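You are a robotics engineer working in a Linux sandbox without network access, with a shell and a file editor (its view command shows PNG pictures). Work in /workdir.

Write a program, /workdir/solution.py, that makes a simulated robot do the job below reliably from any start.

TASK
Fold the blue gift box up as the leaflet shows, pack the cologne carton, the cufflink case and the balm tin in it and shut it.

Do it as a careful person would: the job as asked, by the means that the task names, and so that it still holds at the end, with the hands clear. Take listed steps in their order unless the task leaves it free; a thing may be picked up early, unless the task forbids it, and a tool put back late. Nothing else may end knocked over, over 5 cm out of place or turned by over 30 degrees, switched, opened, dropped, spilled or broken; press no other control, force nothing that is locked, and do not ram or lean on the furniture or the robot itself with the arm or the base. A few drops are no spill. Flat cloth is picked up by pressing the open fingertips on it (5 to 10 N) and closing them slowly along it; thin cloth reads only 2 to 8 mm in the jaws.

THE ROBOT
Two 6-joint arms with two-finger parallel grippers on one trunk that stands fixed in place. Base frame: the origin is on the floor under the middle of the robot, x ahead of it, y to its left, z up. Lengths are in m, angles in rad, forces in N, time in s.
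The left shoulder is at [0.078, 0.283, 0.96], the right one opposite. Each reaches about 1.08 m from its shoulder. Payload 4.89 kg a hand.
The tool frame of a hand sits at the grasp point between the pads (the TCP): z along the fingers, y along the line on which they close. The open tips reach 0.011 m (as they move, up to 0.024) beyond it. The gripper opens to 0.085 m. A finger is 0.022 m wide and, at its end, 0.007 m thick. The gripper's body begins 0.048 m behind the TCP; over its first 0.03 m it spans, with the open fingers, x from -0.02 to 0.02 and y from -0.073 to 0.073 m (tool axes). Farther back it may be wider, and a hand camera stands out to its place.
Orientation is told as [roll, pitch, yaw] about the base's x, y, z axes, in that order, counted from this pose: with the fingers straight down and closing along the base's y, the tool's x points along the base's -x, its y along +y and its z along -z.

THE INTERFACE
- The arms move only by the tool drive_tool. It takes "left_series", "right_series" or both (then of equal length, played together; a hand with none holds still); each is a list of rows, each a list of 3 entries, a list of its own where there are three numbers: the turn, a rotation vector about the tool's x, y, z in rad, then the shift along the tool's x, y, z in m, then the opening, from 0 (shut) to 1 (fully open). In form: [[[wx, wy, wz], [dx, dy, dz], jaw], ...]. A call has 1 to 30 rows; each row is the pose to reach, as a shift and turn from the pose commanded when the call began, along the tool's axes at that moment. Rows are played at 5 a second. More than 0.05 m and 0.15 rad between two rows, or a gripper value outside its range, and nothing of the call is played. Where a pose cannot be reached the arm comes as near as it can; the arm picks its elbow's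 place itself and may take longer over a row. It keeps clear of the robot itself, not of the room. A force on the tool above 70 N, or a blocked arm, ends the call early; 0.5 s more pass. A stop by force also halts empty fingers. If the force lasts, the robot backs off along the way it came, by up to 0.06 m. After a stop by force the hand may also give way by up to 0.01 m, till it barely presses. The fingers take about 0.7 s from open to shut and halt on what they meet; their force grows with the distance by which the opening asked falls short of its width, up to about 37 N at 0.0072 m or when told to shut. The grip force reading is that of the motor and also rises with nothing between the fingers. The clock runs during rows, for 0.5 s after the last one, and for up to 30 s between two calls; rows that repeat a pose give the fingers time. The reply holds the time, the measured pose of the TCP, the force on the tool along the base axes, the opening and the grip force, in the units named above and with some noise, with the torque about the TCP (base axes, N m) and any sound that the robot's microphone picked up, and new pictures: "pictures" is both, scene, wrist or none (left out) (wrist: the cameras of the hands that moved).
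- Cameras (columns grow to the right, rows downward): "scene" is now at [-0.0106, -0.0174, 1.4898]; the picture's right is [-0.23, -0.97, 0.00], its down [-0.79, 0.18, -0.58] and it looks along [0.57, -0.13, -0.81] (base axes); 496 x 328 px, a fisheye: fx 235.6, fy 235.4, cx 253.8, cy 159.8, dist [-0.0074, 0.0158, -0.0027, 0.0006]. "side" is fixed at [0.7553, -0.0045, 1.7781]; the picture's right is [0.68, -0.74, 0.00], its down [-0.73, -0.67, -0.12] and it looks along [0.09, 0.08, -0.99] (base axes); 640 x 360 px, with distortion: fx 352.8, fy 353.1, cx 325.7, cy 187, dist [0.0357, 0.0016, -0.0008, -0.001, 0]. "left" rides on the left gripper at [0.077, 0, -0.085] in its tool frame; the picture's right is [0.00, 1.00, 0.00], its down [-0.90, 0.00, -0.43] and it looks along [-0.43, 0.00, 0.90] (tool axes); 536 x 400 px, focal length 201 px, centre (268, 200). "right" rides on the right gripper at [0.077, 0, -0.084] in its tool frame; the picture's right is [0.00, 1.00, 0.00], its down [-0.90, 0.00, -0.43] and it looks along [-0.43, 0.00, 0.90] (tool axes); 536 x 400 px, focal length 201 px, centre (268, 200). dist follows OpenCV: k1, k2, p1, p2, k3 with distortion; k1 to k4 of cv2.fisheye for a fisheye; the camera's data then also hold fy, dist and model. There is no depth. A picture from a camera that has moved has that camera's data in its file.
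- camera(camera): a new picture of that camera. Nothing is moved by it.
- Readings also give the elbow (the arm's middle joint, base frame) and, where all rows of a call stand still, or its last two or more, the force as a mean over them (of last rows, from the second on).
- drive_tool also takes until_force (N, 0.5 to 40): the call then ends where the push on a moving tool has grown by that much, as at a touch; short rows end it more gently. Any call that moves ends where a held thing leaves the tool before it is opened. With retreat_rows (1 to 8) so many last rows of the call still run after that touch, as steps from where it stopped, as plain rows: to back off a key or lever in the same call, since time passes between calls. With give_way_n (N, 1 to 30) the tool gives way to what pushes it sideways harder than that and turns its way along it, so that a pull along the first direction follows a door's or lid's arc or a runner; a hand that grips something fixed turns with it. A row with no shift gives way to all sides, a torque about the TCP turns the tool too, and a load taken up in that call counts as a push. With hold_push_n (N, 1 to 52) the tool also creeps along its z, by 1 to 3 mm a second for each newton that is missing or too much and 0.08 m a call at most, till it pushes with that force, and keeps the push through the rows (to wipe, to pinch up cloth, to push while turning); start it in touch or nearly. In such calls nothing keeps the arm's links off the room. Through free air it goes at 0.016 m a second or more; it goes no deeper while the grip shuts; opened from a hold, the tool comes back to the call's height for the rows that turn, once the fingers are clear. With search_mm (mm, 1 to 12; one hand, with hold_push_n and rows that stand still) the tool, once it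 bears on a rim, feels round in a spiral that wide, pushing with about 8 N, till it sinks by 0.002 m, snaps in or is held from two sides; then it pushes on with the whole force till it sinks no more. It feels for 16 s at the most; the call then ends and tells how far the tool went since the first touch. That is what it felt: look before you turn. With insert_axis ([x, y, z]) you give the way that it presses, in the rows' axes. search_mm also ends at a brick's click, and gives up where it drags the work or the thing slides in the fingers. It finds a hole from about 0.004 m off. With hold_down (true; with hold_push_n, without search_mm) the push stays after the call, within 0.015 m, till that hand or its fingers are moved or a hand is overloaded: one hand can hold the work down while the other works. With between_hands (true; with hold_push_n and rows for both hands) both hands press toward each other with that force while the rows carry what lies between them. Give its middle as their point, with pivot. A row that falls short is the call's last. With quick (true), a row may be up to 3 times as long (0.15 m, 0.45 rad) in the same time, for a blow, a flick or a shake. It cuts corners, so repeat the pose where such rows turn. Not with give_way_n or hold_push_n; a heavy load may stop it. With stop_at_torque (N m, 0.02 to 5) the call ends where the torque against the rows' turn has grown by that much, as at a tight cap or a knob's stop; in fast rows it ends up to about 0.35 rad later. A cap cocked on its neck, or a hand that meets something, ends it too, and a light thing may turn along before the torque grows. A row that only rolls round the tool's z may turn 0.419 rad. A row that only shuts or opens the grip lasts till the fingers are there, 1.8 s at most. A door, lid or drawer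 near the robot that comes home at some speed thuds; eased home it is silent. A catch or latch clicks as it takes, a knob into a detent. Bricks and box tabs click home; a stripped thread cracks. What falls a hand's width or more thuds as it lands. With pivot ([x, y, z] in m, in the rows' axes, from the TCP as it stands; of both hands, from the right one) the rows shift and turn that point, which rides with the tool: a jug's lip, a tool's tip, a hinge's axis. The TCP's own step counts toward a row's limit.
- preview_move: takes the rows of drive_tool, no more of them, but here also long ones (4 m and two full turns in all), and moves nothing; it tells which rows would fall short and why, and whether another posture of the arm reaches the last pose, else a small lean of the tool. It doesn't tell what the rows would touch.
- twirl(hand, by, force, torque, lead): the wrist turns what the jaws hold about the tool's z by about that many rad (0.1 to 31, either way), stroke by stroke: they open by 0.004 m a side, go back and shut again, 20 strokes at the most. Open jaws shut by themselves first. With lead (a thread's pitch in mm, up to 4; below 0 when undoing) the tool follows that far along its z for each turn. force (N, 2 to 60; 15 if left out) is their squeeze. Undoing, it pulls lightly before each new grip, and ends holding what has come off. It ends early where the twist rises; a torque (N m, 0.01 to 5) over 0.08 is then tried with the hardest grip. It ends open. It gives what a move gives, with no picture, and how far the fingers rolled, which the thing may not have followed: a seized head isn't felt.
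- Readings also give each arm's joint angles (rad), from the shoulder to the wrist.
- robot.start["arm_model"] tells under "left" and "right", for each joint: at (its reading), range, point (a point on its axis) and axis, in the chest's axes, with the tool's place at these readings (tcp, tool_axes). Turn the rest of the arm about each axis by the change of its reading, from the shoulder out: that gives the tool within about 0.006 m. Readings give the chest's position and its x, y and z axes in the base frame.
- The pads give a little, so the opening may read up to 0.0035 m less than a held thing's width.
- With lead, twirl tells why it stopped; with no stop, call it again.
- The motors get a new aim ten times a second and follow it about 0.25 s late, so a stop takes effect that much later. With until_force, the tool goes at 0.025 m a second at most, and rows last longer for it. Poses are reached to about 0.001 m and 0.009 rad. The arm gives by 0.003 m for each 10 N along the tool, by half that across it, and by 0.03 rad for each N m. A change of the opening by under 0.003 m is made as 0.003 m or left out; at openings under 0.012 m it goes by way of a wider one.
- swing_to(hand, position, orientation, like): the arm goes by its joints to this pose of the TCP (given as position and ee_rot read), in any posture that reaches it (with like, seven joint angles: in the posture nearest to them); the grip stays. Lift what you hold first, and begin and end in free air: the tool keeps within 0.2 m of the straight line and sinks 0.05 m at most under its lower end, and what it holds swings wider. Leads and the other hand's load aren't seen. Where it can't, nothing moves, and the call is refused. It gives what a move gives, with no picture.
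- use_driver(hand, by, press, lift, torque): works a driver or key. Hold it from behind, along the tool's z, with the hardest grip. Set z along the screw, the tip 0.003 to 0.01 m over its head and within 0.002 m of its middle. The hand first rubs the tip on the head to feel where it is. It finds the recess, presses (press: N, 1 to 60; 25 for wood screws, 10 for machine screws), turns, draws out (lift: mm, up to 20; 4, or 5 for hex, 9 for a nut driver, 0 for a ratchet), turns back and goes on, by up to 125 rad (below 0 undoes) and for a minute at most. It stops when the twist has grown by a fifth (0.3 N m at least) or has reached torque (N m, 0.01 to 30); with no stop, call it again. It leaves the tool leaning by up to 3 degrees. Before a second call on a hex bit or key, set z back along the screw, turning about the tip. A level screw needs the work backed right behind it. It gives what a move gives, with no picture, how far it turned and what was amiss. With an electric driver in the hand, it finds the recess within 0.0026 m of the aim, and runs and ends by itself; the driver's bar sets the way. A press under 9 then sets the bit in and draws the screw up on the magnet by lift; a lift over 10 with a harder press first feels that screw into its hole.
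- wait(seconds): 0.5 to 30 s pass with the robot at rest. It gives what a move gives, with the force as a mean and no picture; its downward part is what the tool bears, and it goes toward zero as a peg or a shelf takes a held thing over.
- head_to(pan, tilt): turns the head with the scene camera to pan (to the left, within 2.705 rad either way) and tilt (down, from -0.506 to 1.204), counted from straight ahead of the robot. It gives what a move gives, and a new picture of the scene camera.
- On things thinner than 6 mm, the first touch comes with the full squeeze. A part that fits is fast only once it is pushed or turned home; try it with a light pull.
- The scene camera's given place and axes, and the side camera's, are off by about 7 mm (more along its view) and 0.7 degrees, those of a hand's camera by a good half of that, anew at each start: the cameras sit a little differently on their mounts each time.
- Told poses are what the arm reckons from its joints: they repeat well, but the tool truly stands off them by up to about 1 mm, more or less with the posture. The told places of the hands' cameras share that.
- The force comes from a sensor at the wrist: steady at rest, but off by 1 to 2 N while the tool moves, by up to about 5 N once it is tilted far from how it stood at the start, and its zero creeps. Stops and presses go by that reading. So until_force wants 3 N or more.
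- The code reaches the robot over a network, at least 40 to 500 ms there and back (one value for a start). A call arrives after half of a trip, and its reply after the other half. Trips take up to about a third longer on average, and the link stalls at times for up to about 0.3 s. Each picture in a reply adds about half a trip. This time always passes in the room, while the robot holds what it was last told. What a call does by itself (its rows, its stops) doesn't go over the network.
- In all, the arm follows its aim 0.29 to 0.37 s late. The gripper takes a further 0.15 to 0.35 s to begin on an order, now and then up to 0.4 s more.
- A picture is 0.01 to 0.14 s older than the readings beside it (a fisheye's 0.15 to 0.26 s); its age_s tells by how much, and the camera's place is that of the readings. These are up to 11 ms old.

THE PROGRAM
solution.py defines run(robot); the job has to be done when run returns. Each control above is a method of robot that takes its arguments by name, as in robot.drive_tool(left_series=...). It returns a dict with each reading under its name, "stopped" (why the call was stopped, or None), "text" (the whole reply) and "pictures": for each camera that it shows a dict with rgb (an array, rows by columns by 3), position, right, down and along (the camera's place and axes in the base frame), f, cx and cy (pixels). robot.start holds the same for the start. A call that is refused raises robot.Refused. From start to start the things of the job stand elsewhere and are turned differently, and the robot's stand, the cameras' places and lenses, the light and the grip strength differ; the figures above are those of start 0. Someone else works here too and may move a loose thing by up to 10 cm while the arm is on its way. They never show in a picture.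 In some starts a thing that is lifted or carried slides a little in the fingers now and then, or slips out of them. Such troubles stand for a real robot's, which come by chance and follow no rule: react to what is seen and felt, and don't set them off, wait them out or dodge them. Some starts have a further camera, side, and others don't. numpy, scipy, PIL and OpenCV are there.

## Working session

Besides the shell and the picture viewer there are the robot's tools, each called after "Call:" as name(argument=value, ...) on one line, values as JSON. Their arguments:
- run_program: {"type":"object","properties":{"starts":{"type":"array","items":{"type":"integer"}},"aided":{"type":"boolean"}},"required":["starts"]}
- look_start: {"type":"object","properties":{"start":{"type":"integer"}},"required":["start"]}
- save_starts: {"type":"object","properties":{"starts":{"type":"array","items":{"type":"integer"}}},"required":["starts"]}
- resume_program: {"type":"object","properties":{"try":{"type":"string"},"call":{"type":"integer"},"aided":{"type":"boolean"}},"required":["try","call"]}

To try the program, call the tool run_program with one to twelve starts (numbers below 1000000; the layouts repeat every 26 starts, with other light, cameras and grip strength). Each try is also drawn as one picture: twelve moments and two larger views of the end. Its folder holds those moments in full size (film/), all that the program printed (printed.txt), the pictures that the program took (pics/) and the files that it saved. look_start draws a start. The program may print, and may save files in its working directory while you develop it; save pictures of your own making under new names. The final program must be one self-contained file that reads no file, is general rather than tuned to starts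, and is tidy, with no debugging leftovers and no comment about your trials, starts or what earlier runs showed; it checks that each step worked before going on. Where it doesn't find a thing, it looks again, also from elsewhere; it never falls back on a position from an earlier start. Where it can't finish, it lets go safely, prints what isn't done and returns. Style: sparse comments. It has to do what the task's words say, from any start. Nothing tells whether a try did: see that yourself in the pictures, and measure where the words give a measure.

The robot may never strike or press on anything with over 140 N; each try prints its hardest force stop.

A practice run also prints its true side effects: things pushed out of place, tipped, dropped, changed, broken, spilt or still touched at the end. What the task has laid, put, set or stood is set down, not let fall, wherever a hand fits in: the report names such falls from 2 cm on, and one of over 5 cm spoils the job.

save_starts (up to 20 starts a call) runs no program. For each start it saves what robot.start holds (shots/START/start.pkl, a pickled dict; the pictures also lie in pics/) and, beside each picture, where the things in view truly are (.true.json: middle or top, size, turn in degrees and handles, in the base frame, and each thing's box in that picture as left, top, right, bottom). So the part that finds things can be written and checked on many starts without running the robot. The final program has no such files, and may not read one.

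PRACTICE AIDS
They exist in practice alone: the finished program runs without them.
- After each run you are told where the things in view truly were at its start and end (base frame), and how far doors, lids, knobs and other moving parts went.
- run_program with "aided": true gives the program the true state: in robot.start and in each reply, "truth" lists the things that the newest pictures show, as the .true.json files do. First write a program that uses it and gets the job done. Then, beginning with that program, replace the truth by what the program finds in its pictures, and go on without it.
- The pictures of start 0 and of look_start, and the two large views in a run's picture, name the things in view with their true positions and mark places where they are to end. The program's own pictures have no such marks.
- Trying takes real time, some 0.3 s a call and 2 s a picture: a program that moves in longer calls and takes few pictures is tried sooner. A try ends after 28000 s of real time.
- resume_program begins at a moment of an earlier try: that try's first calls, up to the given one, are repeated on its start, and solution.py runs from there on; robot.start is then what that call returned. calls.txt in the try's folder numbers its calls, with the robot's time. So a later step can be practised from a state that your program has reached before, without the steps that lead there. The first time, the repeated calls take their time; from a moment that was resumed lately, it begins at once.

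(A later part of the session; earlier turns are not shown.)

```bash
cd /workdir; cat src/f_do.py
```

```text
class Mover(Worker):
    """Carries the gifts and slides things over the table."""
    SQUEEZE = .002

    def grips(self, gift, leans=(0,)):
        """The hands and poses that have room to take the gift, the best first."""
        clutter, found = cKDTree(self.clutter(gift)), []
        headings = wrap(gift.place[3] + rad(np.arange(0, 360, 30 if gift.round else 90)))
        for hand, heading, lean, spare in itertools.product(HANDS, headings, leans, (.02, .008)):
            at = pose(gift.place[:3] + EZ * self.grip_height(lean), turned([lean, 0], heading), np.degrees(heading),
                      gift.across(heading) + spare)
            arm = Arm(hand, [shifted(at, EZ * up) for up in (0, .02, .05, .08)])
            if at[6] > FULL_OPENING or arm.slack.min() < .002 or arm.gap_to_table(self.level).min() < .008:
                continue
            room = min(arm.slack.min() + .01, arm.gap_to_things(self.rig.obstacles).min(), .04)
            gap = min(arm.gap_to_things(clutter).min(), .01)
            if room > .012 and gap > -.003:
                found.append((room + gap + spare - .005 * abs(heading) - .001 * abs(lean) - .2 * at[6], hand, at))
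        return [each[1:] for each in sorted(found, key=lambda each: -each[0])]

    @staticmethod
    def grip_height(lean):
        return .005 + .009 * abs(sin(lean))

    def drag(self, hand, path, force):
        """Presses on what lies under the first pose and draws it along the others."""
        rig = self.rig
        self.travel(hand, shifted(path[0], EZ * .004))
        rig.must(hand, rig.pose[hand], still=1)
        if rig.feel(hand, -EZ, force, .008 + force * .0005) > force / 2:
            rig.move(hand, *(shifted(at, EZ * (rig.pose[hand][2] - path[0][2])) for at in path[1:]), still=1)
        rig.must(hand, shifted(rig.measured(hand), EZ * .03), pace=.015)

    def drag_gift(self, gift, spots):
        """Draws the gift to one of the spots, with the hand leaning as far as the reach needs."""
        others = cKDTree(self.clutter(gift)[:, :2])
        outline = gift.cloud()[:, :2]
        gap = min(.012, others.query(outline)[0].min() - .001)
        for spot in spots:
            shifts = np.linspace(0, spot - gift.place[:3], 16) * [1, 1, 0]
            if others.query(outline + shifts[:, None, :2])[0].min() < gap or np.linalg.norm(shifts[-1]) < .02:
                continue
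            for lean, hand, side in itertools.product((0, 20, 35, 45, 55), HANDS, (1, -1)):
                toward = unit(np.array([.06, .42 * OUTWARD[hand]]) - gift.place[:2])
                tip = gift.place[:3] + np.r_[-toward * .007 * cos(lean) * (lean > 0), gift.height + .007 * sin(lean)]
                at = pose(tip, toward * lean, np.degrees(wrap(np.arctan2(toward[1], toward[0]) + side * np.pi / 2)))
                path = np.array([shifted(at, shift) for shift in shifts])
                if self.own_room(hand, path) > .01 and Arm(hand, path).gap_to_things(
                        cKDTree(self.clutter(gift))).min() > .008:
                    self.drag(hand, path, 7)
                    gift.place = np.r_[spot, gift.place[3]]
                    return
        raise Trouble(f'the {gift.name} cannot be brought within reach')

    def take(self, gift, hand, grip):
        """Closes the jaws on the gift, if a last look from above shows it still there."""
        rig, expected = self.rig, gift.place
        self.travel(hand, raised(grip, self.level + .065))
        if not self.locate(gift, [self.view(hand)], expected, .12):
            return False
        off = gift.place - expected
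        turn = 0 if gift.round else wrap(off[3], np.pi)
        if np.linalg.norm(off[:2]) > .008 or abs(turn) > .15:
            return False
        grip = grip + np.r_[off[:2], 0, 0, 0, turn, 0]
        rig.must(hand, shifted(grip, EZ * (gift.height + .006)), pace=.015)
        if not rig.move(hand, grip, pace=.005, until_force=5):
            rig.must(hand, shifted(rig.pose[hand], EZ * .04))
            return False
        size = gift.across(grip[5])
        for opening in (size + .006, size - self.SQUEEZE):
            rig.move(hand, shifted(grip, opening=opening), still=3)
        if rig.width(hand) > size - .7 * self.SQUEEZE:
            return True
        self.let_go(hand, size + .012)
        return False

    def let_go(self, hand, opening):
        self.rig.move(hand, shifted(self.rig.pose[hand], opening=min(opening, FULL_OPENING)), still=3)
        self.rig.must(hand, raised(shifted(self.rig.pose[hand], EZ * .03), self.level + .07), pace=.015)

    def carry(self, gift, hand, grip, goal):
        """Takes the gift and sets it down at the goal, or back where it lay if something is in the way there."""
        rig = self.rig
        size = gift.across(grip[5])
        way = self.low_way(gift, hand, shifted(grip, opening=size - self.SQUEEZE), shifted(goal, opening=size - self.SQUEEZE))
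        if not self.take(gift, hand, grip):
            return
        start, yaw = rig.pose[hand], gift.place[3] - grip[5]
        for keys, end in ((way, goal), (way[::-1], start)):
            if rig.move(hand, *keys, pace=.025, still=1, carrying=True):
                rig.move(hand, np.r_[end[:2], end[2] - .003, keys[-1][3:]], pace=.005, until_force=4, carrying=True)
            if rig.lost() or rig.measured(hand)[2] < end[2] + .012:
                break
        gift.place = np.r_[rig.pose[hand][:2], self.level, rig.pose[hand][5] + yaw]
        self.let_go(hand, size + .007)

    def low_way(self, gift, hand, grip, goal):
        """A way for the full hand that is no higher than what lies under it makes necessary."""
        clutter = self.clutter(gift)
        things, plan = cKDTree(clutter), cKDTree(clutter[:, :2])
        size = np.hypot(gift.length, gift.width) / 2 + .02
        ways = []
        for bow in [np.zeros(2), *(turned([far, 0], way) for far in (.08, .16) for way in rad(range(0, 360, 45)))]:
            share = np.linspace(0, 1, 24)[:, None]
            path = grip + (goal - grip) * share
            path[:, :2] += 4 * share * (1 - share) * bow
            tops = [clutter[near, 2].max(initial=self.level) for near in plan.query_ball_point(path[:, :2], size)]
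            path[:, 2] = np.array(tops) + grip[2] - gift.place[2] + .016
            for _ in range(12):
                path[Arm(hand, path).gap_to_things(things) < .006, 2] += .01
            path[:, 2] = np.max([path[:, 2], np.r_[path[1:, 2], 0], np.r_[0, path[:-1, 2]]], 0)
            if self.own_room(hand, path) > .008 and self.table.depth(path[:, :2]).min() > min(
                    .04, self.table.depth(path[[0, -1], :2]).min() - .002):
                ways.append((path[:, 2].max() + path[:, 2].mean() + .1 * np.linalg.norm(bow), path))
        if not ways:
            raise Trouble(f'there is no free way for the {gift.name}')
        path = min(ways, key=lambda each: each[0])[1]
        if Arm(hand, np.vstack([path, grip, goal])).gap_to_arm(Arm(OTHER[hand], self.rig.pose[OTHER[hand]])).min() < .02:
            self.travel(OTHER[hand], self.aside(OTHER[hand]))
        return [path[0], path[0], *path, path[-1]]

    def park(self, gift, covered):
        """Brings the gift to a spot in easy reach that is clear of the covered points."""
        taken = np.vstack([covered, *(other.cloud()[:, :2] + off for other in self.gifts if other is not gift
                                      for off in rectangle(-.015, .015, -.015, .015))])
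        spots = self.layout.free_spots(gift, taken)[:400]
        grips = self.grips(gift) or self.grips(gift, (-45, -35, -20, 20, 35, 45))
        for spot, (hand, grip) in itertools.product(spots, grips[:4]):
            goal = shifted(grip, spot - gift.place[:3])
            if self.own_room(hand, goal) > .025 and Arm(hand, goal).gap_to_things(cKDTree(self.clutter(gift)))[0] > .005:
                self.carry(gift, hand, grip, goal)
                break
        else:
            self.drag_gift(gift, spots)
        self.look_at(gift)

    def slide_box(self, route):
        """Slides the box along as much of the route as one press of the open fingertips can."""
        box, options = self.box, []
        spots = [(x, 0, 0) for x in (-.118, .118) if box.angles['side', np.sign(x)] < 3]
        spots += [(0, 0, 90)] + ([(0, .18, 90)] if box.angles['back'] < 3 else [])
        for (x, y, heading), flip, hand in itertools.product(spots, (0, 180), HANDS):
            at = pose([x, y, CARD], heading=heading + flip, opening=.07)
            path = np.array([poses_at(place, at) for place in route])
            path[:, 5] += wrap(path[len(path) // 2, 5]) - path[len(path) // 2, 5]
            arm = Arm(hand, path)
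            tips = path[:, None, :2] + turned([[0, .045], [0, -.045]], path[:, 5:6])
            fine = (arm.slack > .005) & (arm.gap_to_things(self.rig.obstacles) > .015) & (self.table.depth(tips).min(1) > .01)
            count = np.r_[fine, False].argmin()
            options.append((count - 8 * (x == 0) - abs(path[:, 5]).max() + 10 * min(arm.slack.min(), .1), hand, path[:count]))
        _, hand, path = max(options, key=lambda each: each[0] - 99 * (len(each[2]) < 2))
        if len(path) < 2:
            raise Trouble('neither hand can slide the box')
        if Arm(hand, path).gap_to_arm(Arm(OTHER[hand], self.rig.pose[OTHER[hand]])).min() < .02:
            self.travel(OTHER[hand], self.aside(OTHER[hand]))
        self.drag(hand, path, 14)
        box.place = route[len(path) - 1].copy()
        self.look_at_box()

    def make_room(self, steps, wanted):
        """Sees to it that the arms have room for these steps and that no gift lies in their way."""
        box, layout = self.box, self.layout
        loose = [gift for gift in self.gifts if not self.holds(gift)]
        goal = None
        for _ in range(12):
            margin = layout.margins(box.place[None], steps)[0]
            if margin < wanted and goal is None:
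                goal = layout.best_place(steps, loose)
                wanted = min(wanted, layout.margins(goal[None], steps)[0] - .006)
            route = layout.route(goal, loose) if margin < wanted else box.place[None]
            footprint = layout.footprint(steps)
            blocking = [gift for gift in loose
                        if layout.gaps(gift, route[-1:], footprint)[0] < .008 or layout.swept(gift, route)]
            if blocking:
                self.look_at(blocking[0])
                self.park(blocking[0], np.vstack([*at_places(route, layout.footprint([])),
                                                  *at_places(route[-1:], footprint)]))
            elif margin < wanted:
                self.slide_box(route)
            else:
                return
        raise Trouble('no room could be made for folding')


class Job(Mover):
    """Folds, packs and shuts the box."""
    # For each gift: its spot in the box and the headings at which the jaws have room there.
    BERTHS = {'cologne carton': ((0, .0025), (90, -90)), 'balm tin': ((-.049, .003), (0, 180)),
              'cufflink case': ((.049, .003), (0, 180))}

    def best_way(self, name):
        margins = [min(.03, way.margins(self.box.place[None], self.layout.obstacles)[0]) for way in STEPS[name]]
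        way = STEPS[name][int(np.argmax(np.array(margins) - .004 * np.arange(len(margins))))]
        hands = hands_for(self.box.place)
        return way, hands[way.worker], hands[way.helper]

    def follow(self, hand, *poses, **options):
        self.rig.must(hand, *self.here(poses), **options)

    def take_stand(self, way, worker, helper, start):
        self.both_to({helper: self.here(shifted(way.holder, EZ * .008)), worker: self.here(start)})

    def pin(self, hand, at, force):
        free = self.rig.force(hand)
        self.follow(hand, shifted(at, -EZ * force * .0003), pace=.004, still=2)
        if self.rig.feel(hand, -EZ, force, .004 + force * .0002, free) < force / 2:
            raise Trouble('the box is not under the hand that is to hold it')

    def stand_down(self, way, worker, helper):
        self.rig.must(worker, raised(self.rig.pose[worker], self.level + way.hover), pace=.03)
        self.follow(helper, shifted(way.holder, EZ * .02), pace=.015)

    def lift_edge(self, way, worker, helper, preload):
        """Raises a flat panel: one fingertip lifts its edge by friction and hands it to the flat of the other."""
        rig = self.rig
        inward = np.r_[turned(way.inward[:2], self.box.place[3]), 0]
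        start = self.here(shifted(way.start, opening=way.SPREAD))
        side = max((-1, 1), key=lambda s: rig.room(worker, [way.rocked(start, inward, s, 1, -1)])[0]
                   - .01 * s * np.cross(EZ, inward)[0])
        start = way.rocked(start, inward, side, 0, 1)
        rig.must(worker, shifted(start, EZ * .004), still=2)
        free = rig.force(worker)
        rig.must(worker, start, still=2)
        if rig.feel(worker, -EZ, 3, .002, free) > 1.5:
            start[2] = self.level + np.clip(rig.measured(worker)[2] - self.level, -.001, .0015)
        rig.must(worker, start)
        self.pin(helper, way.holder, 30)
        rig.must(worker, shifted(start, inward * .005), still=2)
        push = rig.feel(worker, inward, preload, .014, free)
        square = way.rocked(rig.pose[worker], inward, side, 0, -1)
        rig.must(worker, *(way.rocked(square, inward, side, roll, swing) for roll, swing in (
            (.25, 1), (.5, 1), (.75, 1), (1, 1), (1, 1), (1, .3), (1, -.3), (1, -1))), still=1)
        anchor, first = rig.pose[worker], np.degrees(way.HEAD_START / way.length)
        for angles in np.split(np.linspace(first, way.lift, 13)[1:], 3):
            rig.must(worker, *(shifted(anchor, way.length * (inward * (cos(first) - cos(a)) + EZ * (sin(a) - sin(first))))
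                               for a in angles), still=1)
            radial = inward * cos(angles[-1]) - EZ * sin(angles[-1])
            push = (free - rig.force(worker)) @ radial
            if push < 1 and angles[-1] < way.lift:
                break
            anchor = shifted(anchor, radial * np.clip((.7 * preload - push) * .0003, -.002, .002))
        height = rig.pose[worker][2] - self.level
        self.follow(worker, raised(way.start, height), pace=.01)
        rig.must(helper, shifted(rig.pose[helper], EZ * .005))
        self.follow(worker, shifted(way.start, EZ * .0015), pace=.02)
        return height > way.length * .4

    def fold(self, name, top, attempt):
        way, worker, helper = self.best_way(name)
        angle = self.box.angles[name]
        if angle < 14:
            self.take_stand(way, worker, helper, shifted(way.start, EZ * .004))
            started = self.lift_edge(way, worker, helper, way.push + 2 * attempt)
        else:
            self.take_stand(way, worker, helper, shifted(way.under(angle - 8), -way.inward * .01))
            self.pin(helper, way.holder, 18)
            started = True
        if started:
            self.follow(worker, *map(way.under, np.arange(max(15, angle - 8), 71, 5)),
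                        *map(way.beyond, np.linspace(max(78, angle - 8), top, 9)), pace=.008, still=1)
            self.rig.wait(1 if name == 'front' else 15)
            back = [way.beyond(a) for a in np.linspace(top, .4 * top, 7)]
            self.follow(worker, *back, shifted(back[-1], -way.inward * .02), pace=.015)
            self.box.angles[name] = .55 * top
        self.stand_down(way, worker, helper)
        self.look_at_box(name)

    def sweep(self, name, top, attempt):
        way, worker, helper = self.best_way(name)
        side = self.box.angles['side', way.s]
        angles = np.linspace(min(60, self.box.angles[name]) - 25, top, 14)
        self.take_stand(way, worker, helper, way.at(angles[0], side))
        self.pin(helper, way.holder, 15)
        self.follow(worker, *(way.at(a, side) for a in angles), pace=.015, still=1)
        self.rig.wait(15)
        self.follow(worker, *(way.at(a, side) for a in np.linspace(top, 65, 7)), pace=.015)
        self.stand_down(way, worker, helper)
        self.box.angles[name] = .6 * top
        self.look_at_box(name)

    def crease(self, name):
        """Folds one panel, and further again if it springs back too far."""
        way = STEPS[name][0]
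        top = way.top
        for attempt in range(5):
            (self.sweep if isinstance(way, Sweep) else self.fold)(name, top, attempt)
            angle = self.box.angles[name]
            if angle >= way.enough:
                return
            if angle > .4 * top:
                top = min(way.top + 14, top * (way.enough + 4) / angle)
            self.make_room([name], .005)
        raise Trouble('a crease will not stay folded')

    def lock_front(self):
        """Rolls the inner wall over the ears and presses its tabs into their slots."""
        rig, box, clicks = self.rig, self.box, self.rig.clicks
        way, worker, helper = self.best_way('inner')
        self.take_stand(way, worker, helper, way.path[0])
        self.pin(helper, way.holder, 26)
        self.follow(worker, *way.rise, pace=.01, still=1)
        for part in (way.over, way.down):
            self.follow(worker, *part, pace=.005, still=2)
        self.follow(worker, *(at for at in way.shut for _ in range(3)), way.pinch(), still=3)
        height = rig.measured(worker)[2] - self.level
        for lift in (.002, .004, .006, .009):
            if rig.width(worker) > .0125:
                self.follow(worker, way.pinch(0, height + lift), still=4)
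        self.follow(helper, *way.across, pace=.025, still=2)
        free = rig.force(helper)
        self.follow(helper, way.press, pace=.005, still=2)
        for force in (24, 32, 40):
            rig.feel(helper, -EZ, force, .014, free)
            self.follow(worker, way.pinch(.0125, height), still=5)
            if rig.clicks - clicks >= 2:
                break
            self.follow(worker, way.pinch(0, height), still=4)
        self.follow(worker, way.pinch(.03, height), still=4)
        rig.feel(helper, -EZ, 34, .006, free)
        self.follow(helper, *way.across[:0:-1], pace=.02)
        self.follow(worker, way.pinch(.03, way.hover), pace=.025)
        if rig.clicks == clicks:
            raise Trouble('the tabs of the front wall have not clicked home')
        box.angles.update({name: 90. for name in ('front', 'top', 'inner')})
        box.angles.update({name: 90. for s in (-1, 1) for name in (('side', s), ('ear', s, -1))})
        self.look_at_box()

    def lower_tray(self):
        """Tips the tray back onto the table, which leaves the lid leaning open."""
        box, hand = self.box, hands_for(self.box.place)[FRONT]
        tilt = box.angles['base']
        self.travel(hand, self.here(astride(tilt)), .17)
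        self.follow(hand, *map(astride, np.linspace(tilt, 0, 9)), pace=.01, still=1)
        self.follow(hand, astride(0, .006), still=4)
        self.follow(hand, astride(0, .034), still=3)
        self.follow(hand, shifted(astride(0, .034), EZ * .06))
        box.angles.update(base=0., back=tilt)
        self.look_at_box('back')

    def packed(self, gift):
        spot, headings = self.BERTHS[gift.name]
        x, y, _ = abs(points_in(self.box.place, gift.place[:3]) - [*spot, 0])
        askew = abs(wrap(gift.place[3] - self.box.place[3] - rad(headings[0]), np.pi)) * (gift.length > .06)
        return x < .006 and y < (.007 if gift.length > .06 else .015) and askew < .15

    def pack(self, gift):
        spot, headings = self.BERTHS[gift.name]
        self.look_at(gift)
        for _ in range(8):
            if self.packed(gift):
                return
            berth = points_at(self.box.place, [*spot, CARD + self.grip_height(0)])
            goals = [pose(berth, heading=np.degrees(wrap(self.box.place[3] + rad(heading)))) for heading in headings]
            options = [(hand, grip, goal) for (hand, grip), goal in itertools.product(self.grips(gift), goals)
                       if self.own_room(hand, goal) > .012]
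            if options:
                self.carry(gift, *min(options[:4], key=lambda each: abs(each[2][5] - each[1][5]) + abs(each[2][5])))
                self.look_at(gift)
            else:
                self.park(gift, self.clutter(gift)[:, :2])
        raise Trouble(f'the {gift.name} is not in the box')

    def shut(self):
        rig, box = self.rig, self.box
        way, worker, helper = self.best_way('lid')
        back = box.angles['back']
        self.both_to({helper: self.here(shifted(way.stop, -EY * .012)),
                      worker: self.here(shifted(way.behind(back - 4), EY * .012))})
        self.follow(helper, way.stop, pace=.005)
        self.follow(worker, *map(way.behind, np.linspace(back - 4, 90, 12)), pace=.012)
        self.follow(worker, way.on_lid(-2, .1), way.on_lid(-3), pace=.008, still=1)
        self.follow(worker, *map(way.on_lid, np.linspace(0, 59, 13)), pace=.008, still=1)
        self.follow(helper, shifted(way.stop, -EY * .035), way.guide[0], still=1)
        self.follow(helper, *way.guide[1:], pace=.004, still=1)
        self.follow(worker, *map(way.on_lid, (63, 67, 71, 75)), still=1)
        self.follow(helper, way.corner(-.08, .063, 10), way.clear, pace=.015)
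        self.follow(worker, *map(way.on_lid, (79, 83, 86, 89, 92, 94)), still=1)
        rig.wait(15)
        rig.must(worker, shifted(rig.pose[worker], EZ * .02), pace=.004)
        box.angles.update({'back': 88., 'lid': 92., 'flap': 87., ('wing', -1): 90., ('wing', 1): 90.})
        self.look_at_box('lid')

    def fold_up(self, steps):
        for index, name in enumerate(steps[:-1]):
            self.make_room(steps[index:], .022 if name == ('side', -1) else .005)
            if name == 'inner':
                self.lock_front()
            elif name == 'tray':
                self.lower_tray()
            else:
                self.crease(name)

    def do(self):
        self.survey()
        self.fold_up(list(STEPS))
        self.finish()

    def finish(self):
        for gift in self.gifts:
            self.pack(gift)
        self.look_at_box()
        self.shut()
```

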